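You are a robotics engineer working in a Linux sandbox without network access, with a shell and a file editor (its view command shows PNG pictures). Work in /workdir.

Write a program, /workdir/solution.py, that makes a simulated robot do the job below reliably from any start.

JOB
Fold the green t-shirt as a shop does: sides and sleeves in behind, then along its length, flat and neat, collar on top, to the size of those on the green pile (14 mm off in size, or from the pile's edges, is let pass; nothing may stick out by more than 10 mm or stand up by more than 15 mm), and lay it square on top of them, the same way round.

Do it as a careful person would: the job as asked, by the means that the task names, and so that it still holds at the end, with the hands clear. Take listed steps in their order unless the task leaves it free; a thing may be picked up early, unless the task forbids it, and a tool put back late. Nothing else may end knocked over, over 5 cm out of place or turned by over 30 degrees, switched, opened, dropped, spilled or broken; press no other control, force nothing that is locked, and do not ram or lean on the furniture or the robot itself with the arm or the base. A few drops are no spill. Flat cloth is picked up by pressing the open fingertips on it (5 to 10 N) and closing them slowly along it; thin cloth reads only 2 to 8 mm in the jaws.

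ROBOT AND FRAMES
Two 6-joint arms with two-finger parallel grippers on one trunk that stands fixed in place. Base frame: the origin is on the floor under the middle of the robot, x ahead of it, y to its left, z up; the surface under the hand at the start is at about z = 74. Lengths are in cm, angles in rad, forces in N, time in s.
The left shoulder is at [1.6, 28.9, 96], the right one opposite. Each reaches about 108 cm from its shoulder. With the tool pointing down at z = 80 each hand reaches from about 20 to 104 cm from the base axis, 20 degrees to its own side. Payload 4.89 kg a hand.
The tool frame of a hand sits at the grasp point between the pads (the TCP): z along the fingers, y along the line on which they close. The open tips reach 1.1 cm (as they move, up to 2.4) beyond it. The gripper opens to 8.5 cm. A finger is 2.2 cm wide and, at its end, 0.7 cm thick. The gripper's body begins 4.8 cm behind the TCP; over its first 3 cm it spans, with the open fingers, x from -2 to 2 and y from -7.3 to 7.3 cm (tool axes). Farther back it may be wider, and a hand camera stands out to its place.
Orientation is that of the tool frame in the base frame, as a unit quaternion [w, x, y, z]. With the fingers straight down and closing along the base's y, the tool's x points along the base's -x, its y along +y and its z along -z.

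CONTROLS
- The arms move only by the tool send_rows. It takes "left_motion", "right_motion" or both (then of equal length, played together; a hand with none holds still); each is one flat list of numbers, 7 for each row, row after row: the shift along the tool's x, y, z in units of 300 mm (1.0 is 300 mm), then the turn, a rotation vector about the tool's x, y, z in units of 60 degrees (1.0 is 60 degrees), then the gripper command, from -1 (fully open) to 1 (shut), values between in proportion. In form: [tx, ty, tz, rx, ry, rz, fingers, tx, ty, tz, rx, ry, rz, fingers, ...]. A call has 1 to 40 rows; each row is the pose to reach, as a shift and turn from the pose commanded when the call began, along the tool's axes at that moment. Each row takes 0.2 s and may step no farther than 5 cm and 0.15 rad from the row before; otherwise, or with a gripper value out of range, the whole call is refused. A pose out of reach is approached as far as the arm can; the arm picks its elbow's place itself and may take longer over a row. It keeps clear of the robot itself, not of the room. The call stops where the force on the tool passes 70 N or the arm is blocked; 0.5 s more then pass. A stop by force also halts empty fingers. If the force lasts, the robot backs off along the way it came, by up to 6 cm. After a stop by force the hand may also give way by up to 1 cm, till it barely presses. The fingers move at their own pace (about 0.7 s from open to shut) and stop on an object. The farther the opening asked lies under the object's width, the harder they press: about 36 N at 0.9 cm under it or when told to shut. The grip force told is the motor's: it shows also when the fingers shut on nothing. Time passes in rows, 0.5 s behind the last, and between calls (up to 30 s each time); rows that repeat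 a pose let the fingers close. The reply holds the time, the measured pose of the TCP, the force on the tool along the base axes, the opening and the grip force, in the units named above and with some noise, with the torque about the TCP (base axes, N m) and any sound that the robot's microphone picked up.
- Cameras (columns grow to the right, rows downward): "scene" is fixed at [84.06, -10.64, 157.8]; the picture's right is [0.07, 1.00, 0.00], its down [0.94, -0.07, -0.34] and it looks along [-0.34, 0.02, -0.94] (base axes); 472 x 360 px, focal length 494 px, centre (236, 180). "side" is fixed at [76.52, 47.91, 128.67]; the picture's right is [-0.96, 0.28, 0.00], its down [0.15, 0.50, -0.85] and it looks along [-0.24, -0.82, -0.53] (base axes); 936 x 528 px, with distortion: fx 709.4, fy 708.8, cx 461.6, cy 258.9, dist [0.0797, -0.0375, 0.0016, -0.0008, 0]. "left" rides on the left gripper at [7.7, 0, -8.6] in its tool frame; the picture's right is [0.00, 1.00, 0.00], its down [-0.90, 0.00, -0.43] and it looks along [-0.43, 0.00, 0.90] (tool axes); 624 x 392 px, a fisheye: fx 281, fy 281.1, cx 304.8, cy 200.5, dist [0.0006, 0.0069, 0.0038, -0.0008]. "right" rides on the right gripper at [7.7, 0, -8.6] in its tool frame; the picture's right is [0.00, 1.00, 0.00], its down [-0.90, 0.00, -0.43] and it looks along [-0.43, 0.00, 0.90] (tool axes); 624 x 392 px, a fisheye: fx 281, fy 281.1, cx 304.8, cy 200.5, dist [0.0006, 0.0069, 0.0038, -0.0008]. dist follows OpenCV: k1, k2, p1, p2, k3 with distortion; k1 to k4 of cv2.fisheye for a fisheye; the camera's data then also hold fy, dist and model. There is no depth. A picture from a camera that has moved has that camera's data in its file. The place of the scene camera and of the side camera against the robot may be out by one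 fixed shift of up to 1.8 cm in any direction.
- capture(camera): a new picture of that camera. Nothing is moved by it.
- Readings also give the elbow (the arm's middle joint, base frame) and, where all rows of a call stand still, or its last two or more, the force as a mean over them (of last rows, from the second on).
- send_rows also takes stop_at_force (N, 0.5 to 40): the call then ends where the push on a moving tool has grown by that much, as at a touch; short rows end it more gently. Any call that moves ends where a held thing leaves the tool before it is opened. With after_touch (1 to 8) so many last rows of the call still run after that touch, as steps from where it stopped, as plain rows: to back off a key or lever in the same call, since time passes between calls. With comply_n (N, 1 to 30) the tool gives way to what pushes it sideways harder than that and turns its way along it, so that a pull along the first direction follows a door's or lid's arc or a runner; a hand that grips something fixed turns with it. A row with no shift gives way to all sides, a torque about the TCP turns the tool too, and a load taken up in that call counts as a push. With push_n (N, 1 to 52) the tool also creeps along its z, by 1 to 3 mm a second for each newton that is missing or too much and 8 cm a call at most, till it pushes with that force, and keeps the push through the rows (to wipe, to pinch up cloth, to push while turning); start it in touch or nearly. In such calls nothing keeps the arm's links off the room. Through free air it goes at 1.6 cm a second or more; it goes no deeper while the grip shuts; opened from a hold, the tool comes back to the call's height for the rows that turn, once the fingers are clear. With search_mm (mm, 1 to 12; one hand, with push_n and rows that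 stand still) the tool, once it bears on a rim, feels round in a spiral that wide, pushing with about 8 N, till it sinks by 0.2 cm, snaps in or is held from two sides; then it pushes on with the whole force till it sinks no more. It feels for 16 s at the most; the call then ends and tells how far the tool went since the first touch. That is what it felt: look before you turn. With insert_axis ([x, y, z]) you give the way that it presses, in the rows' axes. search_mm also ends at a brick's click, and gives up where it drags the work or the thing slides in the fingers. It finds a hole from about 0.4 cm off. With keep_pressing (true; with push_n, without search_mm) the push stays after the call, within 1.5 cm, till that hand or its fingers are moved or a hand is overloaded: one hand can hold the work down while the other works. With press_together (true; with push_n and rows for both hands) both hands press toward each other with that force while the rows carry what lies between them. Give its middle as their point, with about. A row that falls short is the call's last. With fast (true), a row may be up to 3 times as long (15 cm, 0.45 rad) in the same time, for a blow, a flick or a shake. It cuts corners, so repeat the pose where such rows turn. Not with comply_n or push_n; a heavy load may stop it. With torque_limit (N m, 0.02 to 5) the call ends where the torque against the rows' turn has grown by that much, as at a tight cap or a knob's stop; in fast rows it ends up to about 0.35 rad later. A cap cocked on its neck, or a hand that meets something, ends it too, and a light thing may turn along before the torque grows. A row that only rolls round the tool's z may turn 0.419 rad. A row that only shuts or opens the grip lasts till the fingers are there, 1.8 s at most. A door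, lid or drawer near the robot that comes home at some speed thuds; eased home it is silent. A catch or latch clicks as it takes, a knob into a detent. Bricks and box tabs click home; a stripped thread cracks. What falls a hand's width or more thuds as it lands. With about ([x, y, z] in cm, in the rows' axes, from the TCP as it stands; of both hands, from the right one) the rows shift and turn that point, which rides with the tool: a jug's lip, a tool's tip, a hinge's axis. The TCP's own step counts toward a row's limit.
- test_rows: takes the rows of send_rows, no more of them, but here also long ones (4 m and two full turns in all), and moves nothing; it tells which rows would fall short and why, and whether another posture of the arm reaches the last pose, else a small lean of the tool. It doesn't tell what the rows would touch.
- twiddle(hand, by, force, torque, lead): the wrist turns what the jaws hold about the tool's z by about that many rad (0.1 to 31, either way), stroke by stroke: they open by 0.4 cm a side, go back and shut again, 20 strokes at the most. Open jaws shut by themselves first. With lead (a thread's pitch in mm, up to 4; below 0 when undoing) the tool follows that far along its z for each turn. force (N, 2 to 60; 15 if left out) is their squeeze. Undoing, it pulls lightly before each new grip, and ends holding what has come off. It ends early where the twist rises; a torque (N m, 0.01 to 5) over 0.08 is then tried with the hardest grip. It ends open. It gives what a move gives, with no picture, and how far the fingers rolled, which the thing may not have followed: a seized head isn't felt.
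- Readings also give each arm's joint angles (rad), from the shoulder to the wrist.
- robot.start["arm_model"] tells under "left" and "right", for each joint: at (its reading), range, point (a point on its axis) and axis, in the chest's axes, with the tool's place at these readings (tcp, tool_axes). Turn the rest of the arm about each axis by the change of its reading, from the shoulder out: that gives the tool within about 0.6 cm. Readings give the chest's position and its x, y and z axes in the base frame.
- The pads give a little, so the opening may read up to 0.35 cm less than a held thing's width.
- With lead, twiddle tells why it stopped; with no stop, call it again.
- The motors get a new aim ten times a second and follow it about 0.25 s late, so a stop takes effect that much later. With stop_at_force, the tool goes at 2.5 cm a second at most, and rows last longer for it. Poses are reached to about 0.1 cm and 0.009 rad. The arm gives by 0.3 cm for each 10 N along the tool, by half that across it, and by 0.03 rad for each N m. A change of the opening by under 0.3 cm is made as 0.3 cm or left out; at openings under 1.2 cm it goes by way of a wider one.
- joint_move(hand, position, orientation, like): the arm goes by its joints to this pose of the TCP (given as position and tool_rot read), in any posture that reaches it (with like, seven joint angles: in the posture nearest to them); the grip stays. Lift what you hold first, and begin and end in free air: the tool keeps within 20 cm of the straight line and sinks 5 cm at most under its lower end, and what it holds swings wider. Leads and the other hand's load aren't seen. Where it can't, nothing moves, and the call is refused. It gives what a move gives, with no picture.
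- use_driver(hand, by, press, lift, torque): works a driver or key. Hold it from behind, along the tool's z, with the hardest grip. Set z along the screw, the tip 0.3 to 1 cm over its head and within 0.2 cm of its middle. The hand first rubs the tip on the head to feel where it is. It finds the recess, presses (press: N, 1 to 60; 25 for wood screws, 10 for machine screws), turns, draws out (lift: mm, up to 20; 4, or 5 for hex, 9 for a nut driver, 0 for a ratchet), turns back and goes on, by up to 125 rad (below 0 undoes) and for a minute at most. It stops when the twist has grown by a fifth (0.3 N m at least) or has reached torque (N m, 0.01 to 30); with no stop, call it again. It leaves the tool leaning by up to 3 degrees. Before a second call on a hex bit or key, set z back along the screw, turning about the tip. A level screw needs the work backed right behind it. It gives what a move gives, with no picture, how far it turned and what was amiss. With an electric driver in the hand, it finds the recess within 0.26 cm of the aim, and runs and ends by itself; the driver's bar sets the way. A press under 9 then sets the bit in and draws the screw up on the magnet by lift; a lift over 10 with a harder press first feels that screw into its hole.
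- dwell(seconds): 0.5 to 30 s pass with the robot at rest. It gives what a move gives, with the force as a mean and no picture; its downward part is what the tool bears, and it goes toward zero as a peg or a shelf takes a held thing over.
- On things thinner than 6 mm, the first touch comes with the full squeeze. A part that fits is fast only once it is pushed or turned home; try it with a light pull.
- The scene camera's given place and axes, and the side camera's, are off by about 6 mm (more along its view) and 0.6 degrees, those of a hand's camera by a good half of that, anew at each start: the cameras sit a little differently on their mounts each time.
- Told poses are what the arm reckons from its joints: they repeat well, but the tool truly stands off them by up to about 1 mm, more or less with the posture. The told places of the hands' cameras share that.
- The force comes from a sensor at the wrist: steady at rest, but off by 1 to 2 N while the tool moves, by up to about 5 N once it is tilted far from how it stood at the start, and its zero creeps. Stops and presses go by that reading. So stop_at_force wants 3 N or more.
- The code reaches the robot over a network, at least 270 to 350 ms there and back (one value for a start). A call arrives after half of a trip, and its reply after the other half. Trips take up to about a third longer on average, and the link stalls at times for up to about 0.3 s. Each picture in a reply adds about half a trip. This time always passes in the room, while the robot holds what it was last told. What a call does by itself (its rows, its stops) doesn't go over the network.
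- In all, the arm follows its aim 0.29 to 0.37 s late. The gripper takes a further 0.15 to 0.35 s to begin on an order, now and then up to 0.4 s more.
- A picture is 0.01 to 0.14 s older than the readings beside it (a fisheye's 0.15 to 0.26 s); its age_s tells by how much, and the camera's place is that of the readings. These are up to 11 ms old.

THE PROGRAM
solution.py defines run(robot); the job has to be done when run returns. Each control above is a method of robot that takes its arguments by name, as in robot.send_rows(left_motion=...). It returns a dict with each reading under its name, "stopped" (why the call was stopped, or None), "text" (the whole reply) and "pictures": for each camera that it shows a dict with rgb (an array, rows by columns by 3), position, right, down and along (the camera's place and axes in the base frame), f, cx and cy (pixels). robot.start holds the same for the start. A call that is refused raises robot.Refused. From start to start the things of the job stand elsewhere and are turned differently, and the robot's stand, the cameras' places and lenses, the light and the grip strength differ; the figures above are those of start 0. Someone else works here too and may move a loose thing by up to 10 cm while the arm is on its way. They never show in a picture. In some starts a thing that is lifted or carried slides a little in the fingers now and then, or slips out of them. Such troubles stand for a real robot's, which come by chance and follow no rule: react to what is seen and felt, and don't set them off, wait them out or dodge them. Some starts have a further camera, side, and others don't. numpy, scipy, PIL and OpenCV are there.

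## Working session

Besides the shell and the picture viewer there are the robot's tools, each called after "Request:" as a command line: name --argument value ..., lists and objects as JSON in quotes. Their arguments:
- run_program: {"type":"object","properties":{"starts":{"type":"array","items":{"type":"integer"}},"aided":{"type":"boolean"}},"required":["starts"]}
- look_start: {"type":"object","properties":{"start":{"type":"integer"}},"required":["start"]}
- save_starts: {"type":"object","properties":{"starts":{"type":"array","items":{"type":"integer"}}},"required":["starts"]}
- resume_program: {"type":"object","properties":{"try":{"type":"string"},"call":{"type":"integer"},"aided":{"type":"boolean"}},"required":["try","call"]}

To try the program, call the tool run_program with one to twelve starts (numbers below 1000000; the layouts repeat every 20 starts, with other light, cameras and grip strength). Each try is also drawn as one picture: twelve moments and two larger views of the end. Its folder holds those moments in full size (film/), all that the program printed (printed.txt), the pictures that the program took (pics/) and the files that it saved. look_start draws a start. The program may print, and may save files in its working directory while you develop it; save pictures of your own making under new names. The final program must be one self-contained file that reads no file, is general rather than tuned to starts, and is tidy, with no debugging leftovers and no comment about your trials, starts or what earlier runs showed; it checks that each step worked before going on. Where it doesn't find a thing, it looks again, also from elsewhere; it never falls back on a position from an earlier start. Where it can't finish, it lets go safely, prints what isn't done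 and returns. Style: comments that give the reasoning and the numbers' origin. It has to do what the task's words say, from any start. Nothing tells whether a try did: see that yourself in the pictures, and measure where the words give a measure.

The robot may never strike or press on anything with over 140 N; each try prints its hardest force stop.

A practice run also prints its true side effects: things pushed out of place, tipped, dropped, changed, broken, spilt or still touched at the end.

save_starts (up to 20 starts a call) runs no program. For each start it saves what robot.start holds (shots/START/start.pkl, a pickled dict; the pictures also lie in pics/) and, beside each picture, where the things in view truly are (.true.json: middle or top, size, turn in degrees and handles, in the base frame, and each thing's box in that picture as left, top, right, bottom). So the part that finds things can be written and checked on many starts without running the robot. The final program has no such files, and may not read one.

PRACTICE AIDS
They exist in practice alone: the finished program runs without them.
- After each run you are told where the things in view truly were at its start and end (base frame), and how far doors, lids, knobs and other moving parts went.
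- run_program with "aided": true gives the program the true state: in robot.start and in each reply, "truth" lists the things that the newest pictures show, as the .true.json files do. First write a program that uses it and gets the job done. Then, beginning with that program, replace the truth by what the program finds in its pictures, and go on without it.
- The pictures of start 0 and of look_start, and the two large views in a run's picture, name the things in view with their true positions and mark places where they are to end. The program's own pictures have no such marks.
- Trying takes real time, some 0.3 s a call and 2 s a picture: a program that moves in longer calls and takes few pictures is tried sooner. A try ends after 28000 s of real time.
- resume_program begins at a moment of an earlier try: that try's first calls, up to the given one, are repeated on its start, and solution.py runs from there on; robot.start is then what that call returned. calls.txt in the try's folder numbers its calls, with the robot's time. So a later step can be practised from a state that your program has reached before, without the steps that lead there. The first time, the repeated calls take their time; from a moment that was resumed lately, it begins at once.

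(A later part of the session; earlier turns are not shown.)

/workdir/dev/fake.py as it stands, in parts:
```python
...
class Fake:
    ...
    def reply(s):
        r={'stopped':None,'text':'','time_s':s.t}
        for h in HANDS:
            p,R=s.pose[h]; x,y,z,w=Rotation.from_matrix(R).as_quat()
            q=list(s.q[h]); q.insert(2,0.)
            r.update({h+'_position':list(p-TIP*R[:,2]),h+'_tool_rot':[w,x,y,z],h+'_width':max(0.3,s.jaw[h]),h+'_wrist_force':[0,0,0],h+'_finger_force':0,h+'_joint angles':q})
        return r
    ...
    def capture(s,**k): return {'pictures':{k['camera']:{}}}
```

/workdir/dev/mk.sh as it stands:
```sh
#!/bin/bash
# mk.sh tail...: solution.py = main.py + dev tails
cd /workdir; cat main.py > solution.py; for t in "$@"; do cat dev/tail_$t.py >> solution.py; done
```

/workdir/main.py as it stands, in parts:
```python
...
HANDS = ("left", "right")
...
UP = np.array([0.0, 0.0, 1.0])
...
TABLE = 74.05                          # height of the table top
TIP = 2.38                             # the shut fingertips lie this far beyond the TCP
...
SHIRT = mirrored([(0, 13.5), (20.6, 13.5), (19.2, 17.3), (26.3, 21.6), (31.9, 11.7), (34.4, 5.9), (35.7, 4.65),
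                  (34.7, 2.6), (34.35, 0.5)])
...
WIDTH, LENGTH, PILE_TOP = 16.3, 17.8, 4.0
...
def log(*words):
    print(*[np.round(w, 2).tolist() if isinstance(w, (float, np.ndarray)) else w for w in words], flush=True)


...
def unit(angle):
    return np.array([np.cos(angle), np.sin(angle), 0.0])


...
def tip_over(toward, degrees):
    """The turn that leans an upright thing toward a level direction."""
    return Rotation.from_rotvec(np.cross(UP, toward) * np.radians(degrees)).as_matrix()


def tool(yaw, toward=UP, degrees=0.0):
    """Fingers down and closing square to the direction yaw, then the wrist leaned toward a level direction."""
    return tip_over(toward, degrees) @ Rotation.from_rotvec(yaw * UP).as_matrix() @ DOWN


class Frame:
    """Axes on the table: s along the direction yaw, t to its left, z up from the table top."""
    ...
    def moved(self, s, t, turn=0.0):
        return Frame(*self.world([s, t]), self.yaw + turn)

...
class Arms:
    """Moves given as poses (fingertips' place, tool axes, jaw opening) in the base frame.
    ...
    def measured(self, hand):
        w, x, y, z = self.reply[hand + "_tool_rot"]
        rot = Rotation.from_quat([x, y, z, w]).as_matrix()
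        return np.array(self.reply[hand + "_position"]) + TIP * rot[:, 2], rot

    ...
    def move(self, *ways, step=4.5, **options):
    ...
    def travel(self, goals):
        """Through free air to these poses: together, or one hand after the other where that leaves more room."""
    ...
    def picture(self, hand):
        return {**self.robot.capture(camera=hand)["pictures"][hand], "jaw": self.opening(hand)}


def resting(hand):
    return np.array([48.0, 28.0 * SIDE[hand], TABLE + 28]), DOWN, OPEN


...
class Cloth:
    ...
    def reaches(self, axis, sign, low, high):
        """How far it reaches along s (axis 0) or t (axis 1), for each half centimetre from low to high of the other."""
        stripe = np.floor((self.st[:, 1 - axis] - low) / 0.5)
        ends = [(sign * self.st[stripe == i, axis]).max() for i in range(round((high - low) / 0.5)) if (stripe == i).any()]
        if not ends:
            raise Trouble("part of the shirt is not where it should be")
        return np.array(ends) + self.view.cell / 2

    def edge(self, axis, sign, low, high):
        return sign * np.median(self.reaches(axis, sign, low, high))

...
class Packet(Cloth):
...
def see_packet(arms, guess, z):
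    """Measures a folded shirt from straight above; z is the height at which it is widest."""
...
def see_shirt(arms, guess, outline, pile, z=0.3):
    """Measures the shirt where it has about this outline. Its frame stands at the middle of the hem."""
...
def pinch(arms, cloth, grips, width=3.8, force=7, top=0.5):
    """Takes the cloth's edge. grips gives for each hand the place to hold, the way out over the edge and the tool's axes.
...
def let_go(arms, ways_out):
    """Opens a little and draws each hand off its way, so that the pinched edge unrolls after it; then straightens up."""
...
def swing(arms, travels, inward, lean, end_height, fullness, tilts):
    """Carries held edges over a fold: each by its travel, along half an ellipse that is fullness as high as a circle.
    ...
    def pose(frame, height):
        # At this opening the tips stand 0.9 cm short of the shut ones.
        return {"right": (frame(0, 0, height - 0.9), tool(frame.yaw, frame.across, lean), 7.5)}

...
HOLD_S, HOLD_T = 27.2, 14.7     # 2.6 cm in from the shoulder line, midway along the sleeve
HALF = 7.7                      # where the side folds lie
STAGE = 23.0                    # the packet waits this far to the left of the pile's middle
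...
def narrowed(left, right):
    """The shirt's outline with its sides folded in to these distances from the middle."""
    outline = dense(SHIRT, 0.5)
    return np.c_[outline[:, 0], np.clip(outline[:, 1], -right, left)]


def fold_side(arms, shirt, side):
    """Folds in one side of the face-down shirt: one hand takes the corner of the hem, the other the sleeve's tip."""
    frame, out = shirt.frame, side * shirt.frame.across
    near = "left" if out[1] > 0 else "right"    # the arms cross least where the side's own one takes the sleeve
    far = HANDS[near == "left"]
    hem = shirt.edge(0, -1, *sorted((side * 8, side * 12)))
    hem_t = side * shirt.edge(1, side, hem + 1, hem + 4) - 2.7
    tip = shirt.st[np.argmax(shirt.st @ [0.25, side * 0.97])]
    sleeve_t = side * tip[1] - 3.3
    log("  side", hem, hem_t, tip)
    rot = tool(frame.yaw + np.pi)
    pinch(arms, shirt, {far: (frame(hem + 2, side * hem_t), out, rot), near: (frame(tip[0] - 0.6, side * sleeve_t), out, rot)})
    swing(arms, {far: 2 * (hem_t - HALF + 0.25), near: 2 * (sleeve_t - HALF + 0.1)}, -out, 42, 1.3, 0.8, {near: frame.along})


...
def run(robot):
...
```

Request:
run_program --starts '[10]' --aided true

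```text
start 10: the program ran to its end; ended at 192 s after 93 calls; force stops 0; side effects: none; picture: runs/036_start10/film.png
truly, at the start (base frame, cm): green t-shirt middle [58.3, -1.8, 74.2], its own corners (two of the hem, then the upper outer ends) [[39.4, 10.8, 74.2], [40.7, -16.1, 74.4], [68.0, -22.3, 74.3], [66.0, 19.5, 74.3]], the middle of its top edge [74.3, -1.0, 74.2], 100% lying open; duster middle [61.2, 38.0, 75.8], its own corners [[58.7, 49.2, 74.5], [60.5, 39.5, 74.1], [70.2, 29.5, 74.8], [55.1, 40.9, 74.3]], 25% lying open; folded green t-shirt middle [67.9, -34.1, 77.0], turned -85.0 degrees; folded green t-shirt middle [67.7, -33.6, 75.0], turned -88.0 degrees
truly, at the end (base frame, cm): green t-shirt middle [66.7, -33.8, 79.2], its own corners (two of the hem, then the upper outer ends) [[72.1, -30.4, 78.9], [73.1, -37.1, 78.9], [69.1, -29.2, 80.2], [67.5, -27.7, 79.1]], the middle of its top edge [76.1, -33.4, 78.2], 29% lying open; duster middle [61.2, 38.0, 75.8], its own corners [[58.7, 49.2, 74.5], [60.5, 39.5, 74.1], [70.2, 29.5, 74.8], [55.1, 40.9, 74.3]], 25% lying open; folded green t-shirt middle [68.0, -34.6, 77.0], turned -84.0 degrees; folded green t-shirt middle [67.7, -33.6, 75.0], turned -88.0 degrees
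  survey (40.32, -2.55, 3.0 deg) (66.73, -33.87, -174.0 deg) [0.98, 0.95]
  place (71.00, 0.00, -180.0 deg) 5.0
  shirt (40.37, -2.43, 3.1 deg) gaps [0.11, 0.25, 0.38] print 21.44
    T [58.3, -1.8, 74.2] top 74.9 tips [[68.0, -22.3, 74.3], [66.0, 19.5, 74.3]] neck [74.3, -1.0, 74.2]
  moved? 27.27 0.0 of 508.45
  held 0.39 0.36
  held 0.36 0.33
  held 0.36 0.33
  shirt (71.21, 0.55, -178.9 deg) gaps [0.25, 0.48, 0.64] print 0.0
    T [52.4, -0.1, 74.3] top 75.5 tips [[44.1, -20.6, 74.8], [43.8, 20.3, 75.0]] neck [37.0, -0.3, 74.2]
  side 0.19 10.38 [26.23, 21.19]
  moved? 14.31 0.0 of 609.81
  held 0.33 0.39
  held 0.27 0.36
  shirt (71.53, 0.48, -179.1 deg) gaps [0.32, 0.75, 0.96] print 0.0
    T [52.7, 2.3, 74.5] top 76.1 tips [[44.7, 5.0, 75.3], [44.2, 20.0, 75.0]] neck [37.0, -0.5, 74.2]
  side 0.23 9.9 [26.01, -21.13]
  moved? 27.89 0.0 of 576.66
  held 0.24 0.21
  held 0.24 0.24
  shirt (71.52, 0.99, -179.3 deg) gaps [0.28, 0.54, 0.8] print 0.0
    T [52.9, 0.6, 74.7] top 76.6 tips [[45.0, 5.5, 75.4], [45.1, -3.8, 75.4]] neck [37.2, 0.0, 74.2]
  strip 0.3 35.31 -0.19 [7.45, 7.67, 7.51, 7.47, 7.44, 7.4, 7.37, 7.21, 7.17, 7.14, 6.86] [7.68, 7.46, 7.62, 7.78, 7.82, 7.6, 7.63, 7.42, 7.46, 7.49, 7.27]
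  moved? 14.81 0.0 of 263.59
  held 0.45 0.36
  held 0.27 0.33
  packet (64.30, 0.97, 1.4 deg) template (64.49, 1.17, 4.4 deg) size 14.96 18.07
    T [63.6, 1.0, 75.3] top 78.1 tips [[66.3, 5.8, 76.6], [64.6, 6.6, 75.2]] neck [72.9, 0.8, 74.5]
  packet (67.47, -33.70, 4.2 deg) template (67.94, -33.62, 3.8 deg) size 15.63 16.97
    T [63.6, 1.0, 75.3] top 78.1 tips [[66.3, 5.8, 76.6], [64.6, 6.6, 75.2]] neck [72.9, 0.8, 74.5]
  packet (65.73, -10.63, 3.5 deg) template (65.88, -10.36, 5.8 deg) size 14.86 18.1
    T [65.0, -10.6, 75.3] top 77.5 tips [[67.6, -5.7, 76.1], [66.0, -5.2, 75.0]] neck [74.3, -10.3, 74.2]
  staged [-0.04, 0.14] -0.73
  moved? 12.41 0.0 of 198.01
  held 0.63
  held 0.63
  packet (67.50, -33.53, 5.8 deg) template (67.78, -33.58, 7.0 deg) size 15.62 17.93
    T [66.7, -33.8, 79.2] top 81.6 tips [[69.1, -29.2, 80.2], [67.5, -27.7, 79.1]] neck [76.1, -33.4, 78.2]
  laid [0.04, 0.17] 1.57
```

View /workdir/runs/036_start10/film.png

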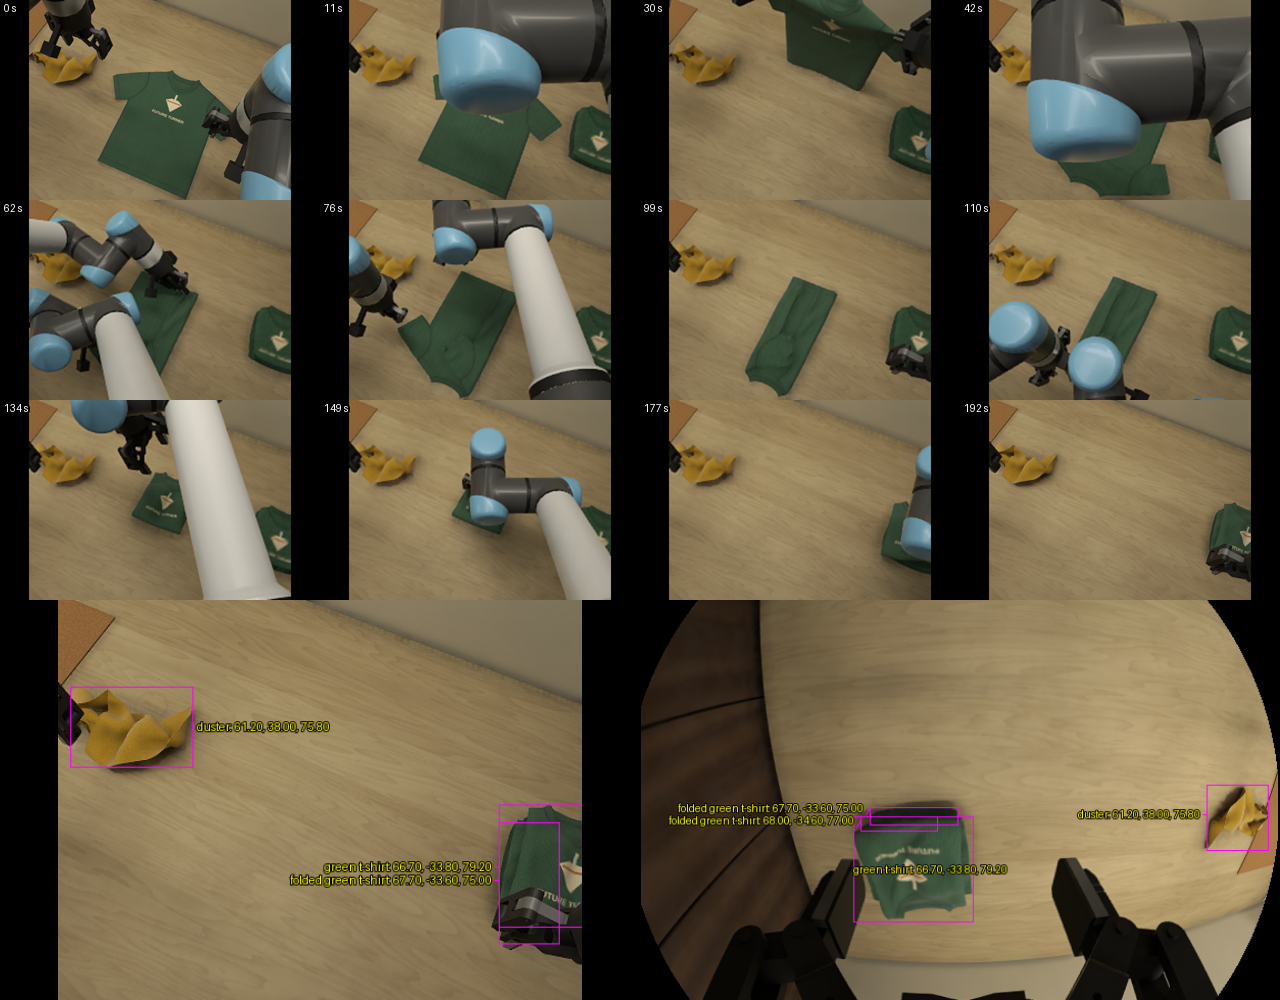

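```bash
cd /workdir; cat runs/036_start10/calls.txt | cut -c1-150 | tail -60; ls runs/036_start10/pics runs/036_start10/film
```

```text
34 68.9 s send_rows
35 71.3 s send_rows
36 72.6 s send_rows
37 72.9 s capture
38 73.5 s capture
39 76.3 s send_rows
40 77.6 s send_rows
41 77.9 s capture
42 78.4 s capture
43 80.2 s send_rows
44 82.6 s send_rows
45 85.5 s send_rows
46 89.7 s send_rows
47 93.3 s send_rows
48 99.0 s send_rows
49 102.2 s send_rows
50 104.4 s send_rows
51 104.7 s capture
52 105.3 s capture
53 109.1 s send_rows
54 110.4 s send_rows
55 110.7 s capture
56 111.2 s capture
57 113.0 s send_rows
58 115.3 s send_rows
59 118.3 s send_rows
60 124.1 s send_rows
61 126.8 s send_rows
62 130.2 s send_rows
63 133.5 s send_rows
64 134.8 s send_rows
65 135.2 s capture
66 135.8 s capture
67 138.5 s send_rows
68 139.8 s send_rows
69 140.2 s capture
70 140.7 s capture
71 144.8 s send_rows
72 146.6 s send_rows
73 148.8 s send_rows
74 152.1 s send_rows
75 153.9 s send_rows
76 157.8 s send_rows
77 159.2 s send_rows
78 159.5 s capture
79 160.0 s capture
80 163.6 s send_rows
81 164.9 s send_rows
82 165.3 s capture
83 167.0 s send_rows
84 169.3 s send_rows
85 172.3 s send_rows
86 177.0 s send_rows
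87 179.3 s send_rows
88 182.7 s send_rows
89 185.8 s send_rows
90 187.2 s send_rows
91 187.5 s capture
92 188.1 s capture
93 191.6 s send_rows
runs/036_start10/film:
00_0s.png
01_11s.png
02_30s.png
03_42s.png
04_62s.png
05_76s.png
06_99s.png
07_110s.png
08_134s.png
09_149s.png
10_177s.png
11_192s.png

runs/036_start10/pics:
000_left.json
000_left.png
000_right.json
000_right.png
000_scene.json
000_scene.png
000_side.json
000_side.png
003_right.json
003_right.png
007_right.json
007_right.png
011_right.json
011_right.png
012_side.json
012_side.png
016_left.json
016_left.png
017_right.json
017_right.png
030_right.json
030_right.png
031_side.json
031_side.png
035_left.json
035_left.png
036_right.json
036_right.png
048_right.json
048_right.png
049_side.json
049_side.png
053_right.json
053_right.png
054_left.json
054_left.png
067_right.json
067_right.png
068_side.json
068_side.png
072_left.json
072_left.png
073_right.json
073_right.png
085_right.json
085_right.png
086_side.json
086_side.png
089_right.json
089_right.png
090_side.json
090_side.png
101_right.json
101_right.png
102_side.json
102_side.png
105_right.json
105_right.png
117_right.json
117_right.png
118_side.json
118_side.png
```

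```bash
cd /workdir; cat dev/ov.py dev/zs.py dev/lib.py | head -150; python3 - <<'P'
import subprocess,cv2,numpy as np
r=lambda c:(subprocess.run(c,shell=True),cv2.imread('dev/s.png'))[1]
D='runs/036_start10/pics/'
a=[cv2.resize(r(f'python3 dev/ov.py {x} {y} 13 {z} {D}{f}_right.png'),(480,480)) for x,y,z,f in [(64.3,1,76,'085'),(67.7,-33.8,77.2,'089'),(67.7,-33.8,80,'117')]]
b=[cv2.resize(r(f'python3 dev/zs.py 1 480 12 {f}_side {x},{y},{z}'),(480,480)) for x,y,z,f in [(64.3,1,76,'086'),(65.7,-10.6,76,'102'),(67.7,-33.8,79,'118')]]
cv2.imwrite('dev/s.png',np.vstack([np.hstack(a),np.hstack(b)]))
P
```

```text
import sys; sys.path.insert(0,'dev')
from lib import *
# ov.py x y half z files...
x,y,h,z=map(float,sys.argv[1:5]); fs=sys.argv[5:]
n=len(fs); cols=min(n,3); px={1:600,2:520}.get(n,520)
res=2*h/px
ims=[]
for f in fs:
    im=ortho2(loadpic(f),z,[x,y],0,h,h,res)[:px,:px]
    g=im[...,1].astype(float); im=np.clip(im*(190/np.percentile(g,90)),0,255).astype(np.uint8)
    im=grid(im,h,h,res,5 if h>14 else 2); cv2.putText(im,'/'.join(f.split('/')[1::2]),(30,px-8),0,0.5,(0,0,255),1); ims.append(im)
while len(ims)%cols: ims.append(ims[0]*0)
cv2.imwrite('dev/s.png',np.vstack([np.hstack(ims[i:i+cols]) for i in range(0,len(ims),cols)])[:,:,::-1])
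import sys,glob; sys.path.insert(0,'dev')
from lib import *
# zs.py cols size half regex x,y,z [x,y,z ...] : upright virtual views of the last run's pictures that match (points are used in turn, the last one repeats)
import re,os
cols=int(sys.argv[1]); S=int(sys.argv[2]); half=float(sys.argv[3])
R=sorted(glob.glob('runs/'+os.environ.get('R','')+'*'))[-1]
fs=[f for f in sorted(glob.glob(R+'/pics/*.png')) if re.search(sys.argv[4],os.path.basename(f))]
pts=sys.argv[5:]; ims=[]
for i,f in enumerate(fs):
    P=np.array(list(map(float,pts[min(i,len(pts)-1)].split(','))))
    c=loadpic(f); d=P-np.array(c['position']); d/=np.linalg.norm(d)
    up=UP if abs(d[2])<0.93 else u2(0)
    r_=np.cross(d,up); r_/=np.linalg.norm(r_); dn=np.cross(d,r_)
    g=np.linspace(-half,half,S); V,U=np.meshgrid(g,g,indexing='ij')
    uv=project(c,P+U[...,None]*r_+V[...,None]*dn).astype(np.float32)
    im=cv2.remap(c['rgb'],uv[...,0],uv[...,1],cv2.INTER_CUBIC)
    im=(255*(im/255)**0.6).astype(np.uint8); cv2.putText(im,f.split('/')[-1],(4,14),0,0.45,(255,255,0)); ims.append(im)
while len(ims)%cols: ims.append(ims[0]*0)
cv2.imwrite('dev/s.png',np.vstack([np.hstack(ims[i:i+cols]) for i in range(0,len(ims),cols)])[:,:,::-1])
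import numpy as np, cv2, time
from scipy.spatial.transform import Rotation as Rot, Slerp
HANDS=('left','right')
DOWN=np.diag([-1.,1.,-1.])
def Rz(a): return Rot.from_euler('z',a).as_matrix()
def rotv(axis,a):
    axis=np.asarray(axis,float); return Rot.from_rotvec(axis/np.linalg.norm(axis)*a).as_matrix()
def q2R(q): return Rot.from_quat([q[1],q[2],q[3],q[0]]).as_matrix()
def R2q(R):
    x,y,z,w=Rot.from_matrix(R).as_quat(); return [w,x,y,z]
def gcmd(w): return float(np.clip(1-2*w/8.5,-1,1))
def project(c,P):
    P=np.asarray(P,float); d=P-np.asarray(c['position'])
    x=d@np.asarray(c['right']); y=d@np.asarray(c['down']); z=d@np.asarray(c['along'])
    f=c['f']; fy=c.get('fy',f)
    if c.get('model')=='fisheye':
        r=np.hypot(x,y)+1e-9; t=np.arctan2(r,z); k=c['dist']
        td=t*(1+k[0]*t**2+k[1]*t**4+k[2]*t**6+k[3]*t**8)
        u=x/r*td; v=y/r*td
    else:
        u=x/z; v=y/z
        if c.get('dist') is not None:
            k1,k2,p1,p2,k3=c['dist']; r2=u*u+v*v; s=1+k1*r2+k2*r2**2+k3*r2**3
            u,v=u*s+2*p1*u*v+p2*(r2+2*u*u), v*s+p1*(r2+2*v*v)+2*p2*u*v
    return np.stack([c['cx']+f*u,c['cy']+fy*v],-1)
def ortho(c,z,x0,x1,y0,y1,res=0.1):
    xs=np.arange(x1,x0,-res); ys=np.arange(y1,y0,-res)
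    X,Y=np.meshgrid(xs,ys,indexing='ij')
    uv=project(c,np.stack([X,Y,np.full_like(X,z)],-1)).astype(np.float32)
    return cv2.remap(np.ascontiguousarray(c['rgb']),uv[...,0],uv[...,1],cv2.INTER_CUBIC)
class Bot:
    def __init__(s,robot):
        s.r=robot; s.p={}; s.R={}; s.g={}; s.last=robot.start; s.sync(robot.start); s.n=0
        for h in HANDS: s.g[h]=robot.start[h+'_width'] if robot.start[h+'_finger_force']<5 else 0
    def sync(s,rep,hands=HANDS):
        for h in hands:
            s.p[h]=np.array(rep[h+'_position'],float); s.R[h]=q2R(rep[h+'_tool_rot'])
    def rows(s,h,path):
        out=[]
        for p,R,g in path:
            out+=list(s.R[h].T@(p-s.p[h])/30)+list(Rot.from_matrix(s.R[h].T@R).as_rotvec()/(np.pi/3))+[gcmd(g)]
        return [float(v) for v in out]
    def play(s,paths,resync=False,**kw):
        n=len(next(iter(paths.values())))
        for i in range(0,n,40):
            a={h+'_motion':s.rows(h,P[i:i+40]) for h,P in paths.items()}
            t=time.time()
            rep=s.r.send_rows(**a,**kw); s.last=rep; s.n+=1
            for h,P in paths.items():
                s.p[h],s.R[h],s.g[h]=P[i:i+40][-1]
            s.log(rep,paths,time.time()-t)
            if rep['stopped'] or resync:
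                s.sync(rep,paths)
                if rep['stopped']: break
        return rep
    def log(s,rep,hands,dt=0):
        print(f"[{rep['time_s']:.1f}|{dt:.1f}]",*[f"{h[0]} p{rep[h+'_position']} cmd{np.round(s.p[h],2)} F{rep[h+'_wrist_force']} w{rep[h+'_width']} gf{rep[h+'_finger_force']}" for h in hands],rep['stopped'] or '',flush=True)
    def line(s,goals,step=4.,rstep=0.13,n=None,start=None):
        G={}
        m=1
        for h,(p,R,g) in goals.items():
            p0,R0,g0=start[h] if start else (s.p[h],s.R[h],s.g[h])
            p=p0 if p is None else np.asarray(p,float); R=R0 if R is None else R; g=g0 if g is None else g
            rv=Rot.from_matrix(R0.T@R).as_rotvec()
            G[h]=(p0,R0,g0,p,rv,g)
            m=max(m,int(np.ceil(np.linalg.norm(p-p0)/step)),int(np.ceil(np.linalg.norm(rv)/rstep)))
        m=max(m,n or 1)
        return {h:[(p0+(p-p0)*t,R0@Rot.from_rotvec(rv*t).as_matrix(),g0+(g-g0)*t) for t in np.arange(1,m+1)/m] for h,(p0,R0,g0,p,rv,g) in G.items()}
    def go(s,step=4.,n=None,rstep=0.13,kw={},resync=False,**goals):
        return s.play(s.line(goals,step,rstep,n),resync=resync,**kw)
    def cap(s,cam):
        rep=s.r.capture(camera=cam); s.last=rep
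        return rep['pictures'][cam]
def loadpic(path):
    import json
    c=json.load(open(path[:-4]+'.json')); c['rgb']=cv2.imread(path)[:,:,::-1].copy()
    return c
def ortho2(c,z,o,yaw,ha,hb,res=0.1):
    "picture up = direction yaw; returns image, centre o"
    a=np.arange(ha,-ha,-res); bb=np.arange(hb,-hb,-res)
    A,B=np.meshgrid(a,bb,indexing='ij')
    X=o[0]+A*np.cos(yaw)-B*np.sin(yaw); Y=o[1]+A*np.sin(yaw)+B*np.cos(yaw)
    uv=project(c,np.stack([X,Y,np.full_like(X,z)],-1)).astype(np.float32)
    return cv2.remap(np.ascontiguousarray(c['rgb']),uv[...,0],uv[...,1],cv2.INTER_CUBIC)
def grid(im,ha,hb,res,step=5):
    im=im.copy()
    for a in np.arange(-50,51,step):
        r=int(round((ha-a)/res)); c=int(round((hb-a)/res))
        ov=im.copy()
        cv2.line(ov,(0,r),(im.shape[1],r),(255,255,0),1); cv2.line(ov,(c,0),(c,im.shape[0]),(255,255,0),1)
        im=cv2.addWeighted(ov,0.35,im,0.65,0)
        cv2.putText(im,str(a),(2,r-2),0,0.4,(255,0,0),1); cv2.putText(im,str(a),(c+2,12),0,0.4,(255,0,0),1)
    return im
TIP=2.38
TZ=74.05
def u2(a): return np.array([np.cos(a),np.sin(a),0.])
UP=np.array([0,0,1.])
def ori(yaw,lean=None,ang=0):
    "yaw: turn about the vertical from DOWN (0: closes along y, camera toward robot); hand body leans toward horizontal direction lean by ang deg"
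    R=Rz(yaw)@DOWN
    if lean is not None and ang: R=rotv(np.cross(UP,lean),np.radians(ang))@R
    return R
def tcp(tip,R): return np.asarray(tip,float)-TIP*R[:,2]
def tipof(b,h): return b.p[h]+TIP*b.R[h][:,2]
def shirt_frame(sh):
    oc=np.array(sh['own_corners']); o=(oc[0]+oc[1])/2; d=np.array(sh['neck'])-o
    return o,np.arctan2(d[1],d[0])
def F(o,yaw): return lambda s,t,z=0: np.array([o[0],o[1],TZ])+s*u2(yaw)+t*u2(yaw+np.pi/2)+z*UP
def through(b,ways,step=2.,rstep=0.12):
    "ways: list of {hand:(tip,R,g)}"
    cur={h:(b.p[h],b.R[h],b.g[h]) for h in ways[0]}; out={h:[] for h in ways[0]}
    for w in ways:
        w=dict(w); st=w.pop('step',step); n=w.pop('n',None)
        seg=b.line({h:(tcp(t,R),R,g) for h,(t,R,g) in w.items()},st,rstep,n,cur)
        for h in seg: out[h]+=seg[h]; cur[h]=seg[h][-1]
    return out
def move(b,ways,step=2.,rstep=0.12,resync=False,**kw):
    ways=[dict(w) for w in ways]
```

View /workdir/dev/s.png

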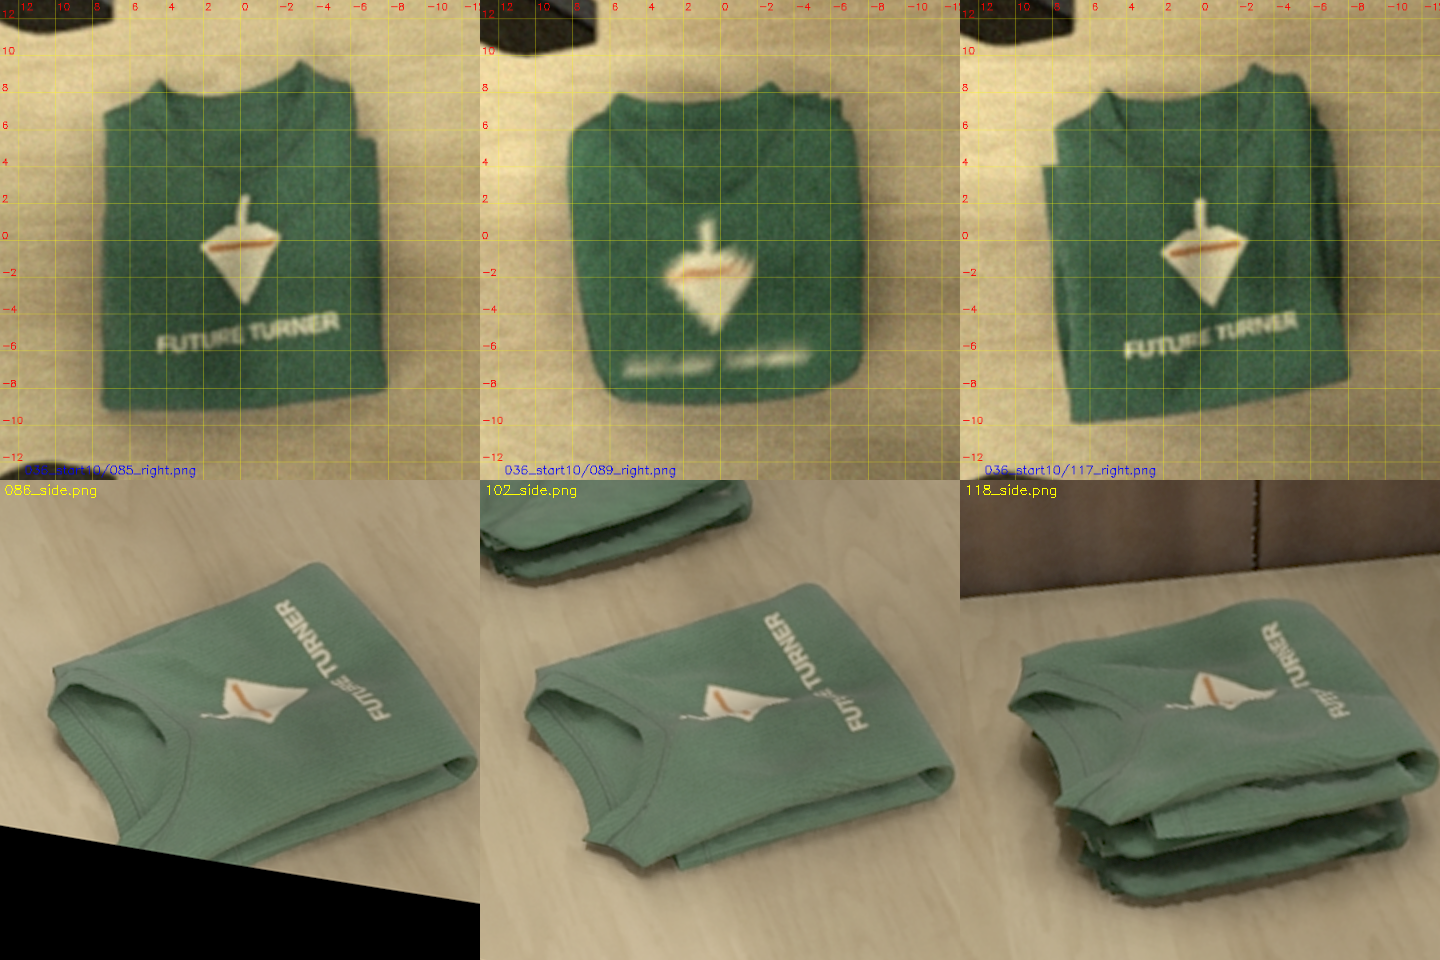

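```bash
cd /workdir
cat dev/x.py; cat dev/prof.py; cat runs/034_start10/printed.txt | tail -12 | cut -c1-250; sed -n 18,34p runs/036_start10/calls.txt
```

```text
# helpers for experiments
import sys; sys.path.insert(0,'/workdir')
from core import *
def snap(a,*cams):
    for c in cams or ('side',):
        try: a.picture(c)
        except Exception as e: pass
def truth(a):
    for t in a.shot.get('truth',[]):
        if t['name']=='green t-shirt': print({k:v for k,v in t.items() if k in('centre','top_z','own_corners','neck')}); break
def over(a,x,y,h=45,lean=0,hand='right'):
    o='left' if hand=='right' else 'right'
    a.travel({o:a.rest_pose(o),hand:a.view_pose((x,y),h,lean)})
    return a.picture(hand)
def graze(a,x,y,yaw,hand='right',dist=22,z=1.6):
    "camera low, looking along unit(yaw)"
    R=tool(yaw,-unit(yaw),48); p=np.array([x,y,TABLE+z])-unit(yaw)*(dist-12)
    o='left' if hand=='right' else 'right'
    a.travel({o:a.rest_pose(o),hand:(p+10*UP,R,8.5)}); a.move({hand:(p,R,8.5)}); a.picture(hand); a.move({hand:(p+10*UP,R,8.5)})
def tips(a,tag=''):
    snap(a,'scene')
    for t in a.shot.get('truth',[]):
        if t['name']=='green t-shirt': c=t['own_corners']; print(tag,'1st',c[2],'2nd',c[3],'hem',c[0][0],c[1][0],'top',t['top_z']); break
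import sys,glob; sys.path.insert(0,'dev')
from lib import *
# prof.py x y z0 files : vertical plane through (x,y), facing the camera, with a cm grid
P=np.array(list(map(float,sys.argv[1:4]))); ims=[]
for f in sys.argv[4:]:
    c=loadpic(f); d=P-np.array(c['position']); d[2]=0; D=np.linalg.norm(d); d/=D; r=np.cross(d,UP)
    U,V=np.meshgrid(np.linspace(-15,15,1050),np.linspace(6,-4,350))
    uv=project(c,P+U[...,None]*r+V[...,None]*UP).astype(np.float32)
    im=cv2.remap(c['rgb'],uv[...,0],uv[...,1],cv2.INTER_CUBIC); im=(255*(im/255)**0.6).astype(np.uint8)
    for z in range(0,5): y=int((6-z)*35); im[y,::4]=(255,255,0); cv2.putText(im,str(z),(2,y),0,0.45,(255,0,0))
    cv2.putText(im,f.split('/')[-1]+' d%.0f h%.1f'%(D,c['position'][2]-P[2]),(24,14),0,0.45,(255,255,0)); ims.append(im)
cv2.imwrite('dev/s.png',np.vstack(ims)[:,:,::-1])
 1st [64.1, 5.4, 83.3] 2nd [66.5, -0.1, 79.6] hem 74.9 74.3 top 90.4
(22, 13, 15) 1st [67.5, 5.5, 81.7] 2nd [69.7, 0.5, 77.4] hem 74.9 74.3 top 89.1
(25, 10, 22) 1st [69.9, 5.4, 78.7] 2nd [70.7, 0.8, 74.6] hem 74.9 74.3 top 86.4
(27, 6.3, 28) 1st [70.6, 5.4, 76.6] 2nd [70.6, 0.7, 74.5] hem 74.9 74.3 top 82.8
(27.8, 2.2, 30) 1st [70.8, 5.2, 76.0] 2nd [70.4, 0.6, 74.5] hem 74.8 74.1 top 78.8
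{'centre': [67.8, 1.5, 75.3], 'top_z': 77.4, 'own_corners': [[74.7, 5.3, 75.0], [73.9, -1.9, 74.9], [70.7, 5.4, 76.2], [70.2, 0.7, 74.5]], 'neck': [76.1, 1.1, 74.2]}
18 29.6 s send_rows
19 35.5 s send_rows
20 38.3 s send_rows
21 42.2 s send_rows
22 43.6 s send_rows
23 43.9 s capture
24 44.5 s capture
25 48.0 s send_rows
26 49.4 s send_rows
27 49.6 s capture
28 50.1 s capture
29 51.9 s send_rows
30 54.2 s send_rows
31 57.2 s send_rows
32 61.5 s send_rows
33 64.3 s send_rows
34 68.9 s send_rows
```

```bash
cd /workdir; cat > dev/tail_x.py <<'E'

# ---- dev helpers
def tips(arms, tag=""):
    r = arms.robot.capture(camera="scene")
    for t in r.get("truth", []):
        if t["name"] == "green t-shirt":
            c = t["own_corners"]; print("   ", tag, "tips", c[2], c[3], "hem", c[0], c[1], "top %.2f" % (t["top_z"] - TABLE), flush=True); break
def side(arms):
    try: arms.robot.capture(camera="side")
    except Exception: pass
def graze(arms, x, y, yaw, hand="right", dist=22, z=1.6):
    R = tool(yaw, -unit(yaw), 48); p = np.array([x, y, TABLE + z]) - unit(yaw) * (dist - 12)
    o = HANDS[hand == "left"]
    arms.travel({o: resting(o), hand: (p + 10 * UP, R, 8.5)}); arms.move({hand: (p, R, 8.5)}, {hand: (p, R, 8.5), "rows": 2}); arms.picture(hand); arms.move({hand: (p + 10 * UP, R, 8.5)})
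E
python3 - <<'P'
s=open('/workdir/main.py').read()
s=s.replace("HALF = 7.7                      # where the side folds lie","HALF = 7.9                      # where the side folds lie")
s=s.replace("swing(arms, {far: 2 * (hem_t - HALF + 0.25), near: 2 * (sleeve_t - HALF + 0.1)}","swing(arms, {far: 2 * (hem_t - HALF + 0.1), near: 2 * (sleeve_t - HALF - 0.25)}")
open('/workdir/main.py','w').write(s)
P
cat > dev/tail_e.py <<'E'

def fold_length(arms, strip):
    frame = strip.frame
    hem, collar = strip.edge(0, -1, -6, 6), np.mean([strip.reaches(0, 1, low, low + 4).max() for low in (-6.5, 2.5)])
    middle = (strip.edge(1, 1, collar - 8, collar - 3) + strip.edge(1, -1, collar - 8, collar - 3)) / 2
    log("  strip", hem, collar, middle, strip.reaches(1, 1, 1, 33)[::6], strip.reaches(1, -1, 1, 33)[::6])
    deep = 7.4
    pinch(arms, strip, {"right": (frame(collar - deep, middle), frame.along, tool(frame.yaw - np.pi / 2, frame.along, 8))}, width=7.2, force=8, top=0.3)
    side(arms); tips(arms)
    tip, rot, _ = arms.pose["right"]; travel = collar - deep - hem - 2.4 - 1.5; inward = -frame.along
    ways = []
    for f in np.arange(1, 9) / 8:
        late = max(0.0, (f - 0.3) / 0.7)
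        height = 3 * f + (0.95 * travel / 2 + 0.5) * np.sin(f * np.pi)
        ways.append({"right": (np.r_[tip[:2], TABLE + height] + inward * travel * (1 - np.cos(f * np.pi)) / 2, tip_over(inward, 45 * late) @ rot, 0.0)})
    for w in (ways[:3], ways[3:5], ways[5:]):
        arms.move(*w, step=2); side(arms); tips(arms)
    let_go(arms, {"right": inward}); side(arms)
    return frame.moved(hem + LENGTH / 2 - 2.4, middle, np.pi)

def run(robot):
    arms = Arms(robot); pile = Frame(67.9, -34.1, 0.09)
    shirt = see_shirt(arms, Frame(71, 0, np.pi), SHIRT, pile)
    fold_side(arms, shirt, 1)
    shirt = see_shirt(arms, shirt.frame, narrowed(HALF, 99), pile)
    fold_side(arms, shirt, -1)
    packet = fold_length(arms, see_shirt(arms, shirt.frame, narrowed(HALF, HALF), pile, 0.6))
    packet = see_packet(arms, packet, 2.0)
E
dev/mk.sh truth x e
```

```text
(no output)
```

Request:
resume_program --try "runs/036_start10" --call 22 --aided true

```text
start 10: the program ran to its end; ended at 141 s after 55 calls; force stops 0; side effects: none; picture: runs/037_start10/film.png
truly, at the start (base frame, cm): green t-shirt middle [58.3, -1.8, 74.2], its own corners (two of the hem, then the upper outer ends) [[39.4, 10.8, 74.2], [40.7, -16.1, 74.4], [68.0, -22.3, 74.3], [66.0, 19.5, 74.3]], the middle of its top edge [74.3, -1.0, 74.2], 100% lying open; duster middle [61.2, 38.0, 75.8], its own corners [[58.7, 49.2, 74.5], [60.5, 39.5, 74.1], [70.2, 29.5, 74.8], [55.1, 40.9, 74.3]], 25% lying open; folded green t-shirt middle [67.9, -34.1, 77.0], turned -85.0 degrees; folded green t-shirt middle [67.7, -33.6, 75.0], turned -88.0 degrees
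truly, at the end (base frame, cm): green t-shirt middle [64.1, 0.5, 75.2], its own corners (two of the hem, then the upper outer ends) [[70.2, 3.7, 74.9], [70.2, -3.0, 74.9], [65.9, 4.4, 75.4], [68.3, -2.1, 75.0]], the middle of its top edge [73.5, -0.2, 74.2], 30% lying open; duster middle [61.2, 38.0, 75.8], its own corners [[58.7, 49.2, 74.5], [60.5, 39.5, 74.1], [70.2, 29.5, 74.8], [55.1, 40.9, 74.3]], 25% lying open; folded green t-shirt middle [67.9, -34.1, 77.0], turned -85.0 degrees; folded green t-shirt middle [67.7, -33.6, 75.0], turned -88.0 degrees
  shirt (71.22, 0.59, -179.0 deg) gaps [0.25, 0.49, 0.65] print 0.0
    T [52.4, -0.1, 74.3] top 75.5 tips [[44.1, -20.6, 74.8], [43.8, 20.3, 75.0]] neck [37.0, -0.3, 74.2]
  side 0.19 10.4 [26.35, 21.11]
  moved? 14.3 0.0 of 596.5
  held 0.27 0.39
  held 0.27 0.39
  shirt (71.52, 0.29, -179.5 deg) gaps [0.25, 0.53, 0.73] print 0.0
    T [52.7, 2.1, 74.5] top 76.4 tips [[45.2, 3.3, 76.3], [44.2, 20.0, 75.0]] neck [37.1, -0.5, 74.2]
  side 0.26 10.23 [25.98, -21.22]
  moved? 26.67 0.0 of 589.81
  held 0.27 0.24
  held 0.27 0.24
  shirt (71.49, 0.43, 179.1 deg) gaps [0.12, 0.58, 0.84] print 0.0
    T [52.8, 0.5, 74.7] top 77.0 tips [[45.3, 3.9, 75.6], [44.7, -2.1, 75.4]] neck [37.2, 0.0, 74.2]
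  strip 0.34 35.21 -0.16 [7.39, 7.69, 7.86, 7.91, 7.83, 7.88, 7.93, 7.97, 7.9, 7.82, 7.74] [8.24, 8.07, 7.77, 7.6, 7.93, 8.0, 8.08, 7.91, 8.11, 8.19, 8.02]
  moved? 14.47 0.0 of 303.34
  held 0.48
     tips [45.6, 3.9, 75.3] [45.1, -2.1, 75.2] hem [70.1, 3.6, 75.0] [70.2, -3.3, 75.6] top 2.95
     tips [51.8, 4.3, 83.7] [52.1, -2.3, 84.7] hem [70.1, 3.6, 75.0] [70.1, -3.4, 75.6] top 14.45
     tips [59.6, 4.1, 84.3] [60.8, -2.5, 85.2] hem [70.1, 3.6, 75.0] [70.1, -3.4, 75.6] top 16.65
     tips [65.7, 4.4, 75.6] [68.0, -2.2, 75.4] hem [70.1, 3.6, 75.0] [70.1, -3.3, 75.6] top 7.45
  packet (64.75, 0.77, 1.7 deg) template (64.90, 0.78, 0.7 deg) size 15.7 18.19
    T [64.1, 0.5, 75.2] top 77.6 tips [[65.9, 4.4, 75.4], [68.3, -2.1, 75.0]] neck [73.5, -0.2, 74.2]
```

```bash
cd /workdir; ls runs/037_start10/pics | grep png | tr '\n' ' '; python3 - <<'P'
import subprocess,cv2,numpy as np,glob
r=lambda c:(subprocess.run(c,shell=True),cv2.imread('dev/s.png'))[1]
D='runs/037_start10/pics/'
sd=[f.split('/')[-1] for f in sorted(glob.glob(D+'*side.png'))]; rt=sorted(glob.glob(D+'*right.png'))
a=[cv2.resize(r(f'python3 dev/zs.py 1 400 {h} {f} {p}'),(400,400)) for f,h,p in zip(sd[-7:],[20,20,18,16,13,12,12],['54,0,75','54,0,75','56,0,80','60,0,82','64,0,77','64,0,76','64,0,76'])]
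a.append(cv2.resize(r(f'python3 dev/ov.py 64.7 0.8 13 76 {rt[-1]}'),(400,400)))
cv2.imwrite('dev/s.png',np.vstack([np.hstack(a[:4]),np.hstack(a[4:])]))
P
```

```text
033_right.png 034_side.png 038_left.png 039_right.png 052_right.png 053_side.png 057_right.png 058_left.png 070_right.png 071_side.png 075_right.png 080_side.png 081_scene.png 083_side.png 084_scene.png 086_side.png 087_scene.png 089_side.png 090_scene.png 092_side.png 095_right.png 096_side.png 
```

View /workdir/dev/s.png

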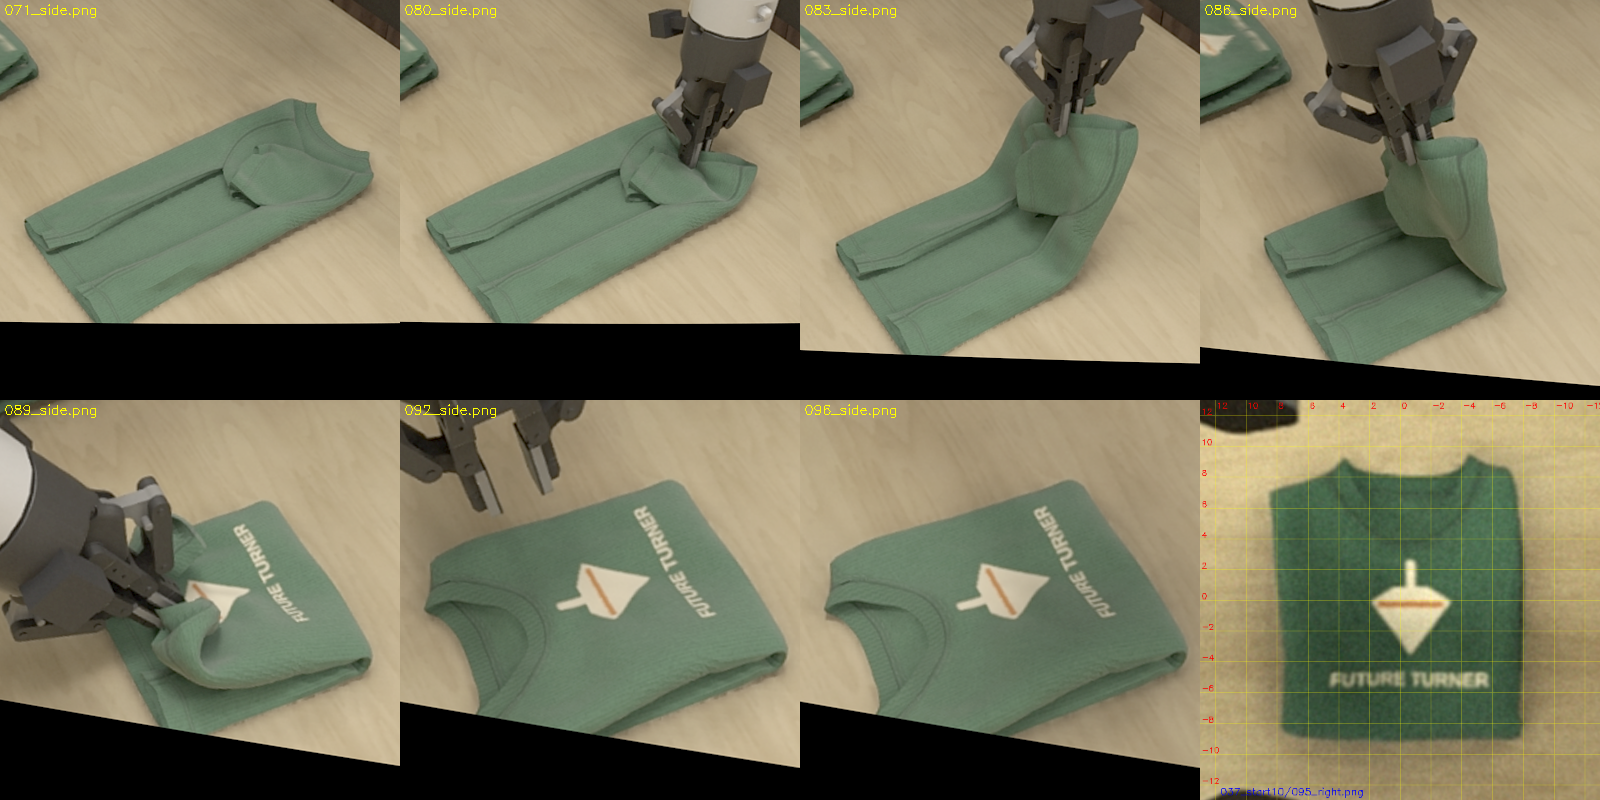

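```bash
cd /workdir
cat > dev/tail_e.py <<'E'

def press(arms, frame, s, t, yaw, jaw, force, z=1.5, rows=8):
    short = TIP - np.interp(jaw, [0, 3, 7.5, 8.5], [2.38, 2.3, 1.5, 1.1])
    def at(h): return {"right": (frame(s, t, h - short), tool(frame.yaw + yaw), jaw)}
    arms.travel(at(5)); arms.move(at(z), step=2); arms.move({**at(z), "rows": rows}, push_n=force)
    log("   pressed to", arms.measured("right")[0][2] - TABLE + short, arms.reply["right_wrist_force"])
    arms.move(at(5), step=2)

def run(robot):
    arms = Arms(robot); f = Frame(64.75, 0.77, 0.03)
    graze(arms, 64.75, 0.77, 0.03); graze(arms, 64.75, 0.77, np.pi / 2)
    tips(arms)
    press(arms, f, -2, 6.5, np.pi / 2, 5, 15); tips(arms, "left edge")
    press(arms, f, -2, -6.5, np.pi / 2, 5, 15); tips(arms, "right edge")
    press(arms, f, -7.5, 4, 0, 5, 15); tips(arms, "fold left")
    press(arms, f, -7.5, -4, 0, 5, 15); tips(arms, "fold right")
    graze(arms, 64.75, 0.77, 0.03); graze(arms, 64.75, 0.77, np.pi / 2)
    side(arms)
E
dev/mk.sh truth x e
```

```text
(no output)
```

Request:
resume_program --try "runs/037_start10" --call 77 --aided true

```text
start 10: the program crashed; ended at 164 s after 13 calls; force stops 0; side effects: none; picture: runs/038_start10/film.png
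truly, at the start (base frame, cm): green t-shirt middle [58.3, -1.8, 74.2], its own corners (two of the hem, then the upper outer ends) [[39.4, 10.8, 74.2], [40.7, -16.1, 74.4], [68.0, -22.3, 74.3], [66.0, 19.5, 74.3]], the middle of its top edge [74.3, -1.0, 74.2], 100% lying open; duster middle [61.2, 38.0, 75.8], its own corners [[58.7, 49.2, 74.5], [60.5, 39.5, 74.1], [70.2, 29.5, 74.8], [55.1, 40.9, 74.3]], 25% lying open; folded green t-shirt middle [67.9, -34.1, 77.0], turned -85.0 degrees; folded green t-shirt middle [67.7, -33.6, 75.0], turned -88.0 degrees
truly, at the end (base frame, cm): green t-shirt middle [64.1, 0.5, 75.2], its own corners (two of the hem, then the upper outer ends) [[70.2, 3.7, 74.9], [70.2, -3.0, 74.9], [65.9, 4.5, 75.3], [68.3, -2.0, 75.0]], the middle of its top edge [73.5, -0.1, 74.2], 30% lying open; duster middle [61.2, 38.0, 75.8], its own corners [[58.7, 49.2, 74.5], [60.5, 39.5, 74.1], [70.2, 29.5, 74.8], [55.1, 40.9, 74.3]], 25% lying open; folded green t-shirt middle [67.7, -33.6, 75.0], turned -88.0 degrees; folded green t-shirt middle [67.9, -34.1, 77.0], turned -85.0 degrees
     tips [65.9, 4.4, 75.4] [68.3, -2.1, 75.0] hem [70.2, 3.7, 74.9] [70.2, -3.0, 74.9] top 3.55
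   pressed to 0.76 [-1.4, -1.5, 16.1]
Traceback (most recent call last):
  File "solution.py", line 719, in run
    press(arms, f, -2, 6.5, np.pi / 2, 5, 15); tips(arms, "left edge")
    ~~~~~^^^^^^^^^^^^^^^^^^^^^^^^^^^^^^^^^^^^
  File "solution.py", line 713, in press
    arms.move(at(5), step=2)
    ~~~~~~~~~^^^^^^^^^^^^^^^
  File "solution.py", line 228, in move
    raise Trouble(failed)
<run_path>.Trouble: stopped in row 3 (right hand): the held thing left the tool; the commanded pose is now the measured one
```

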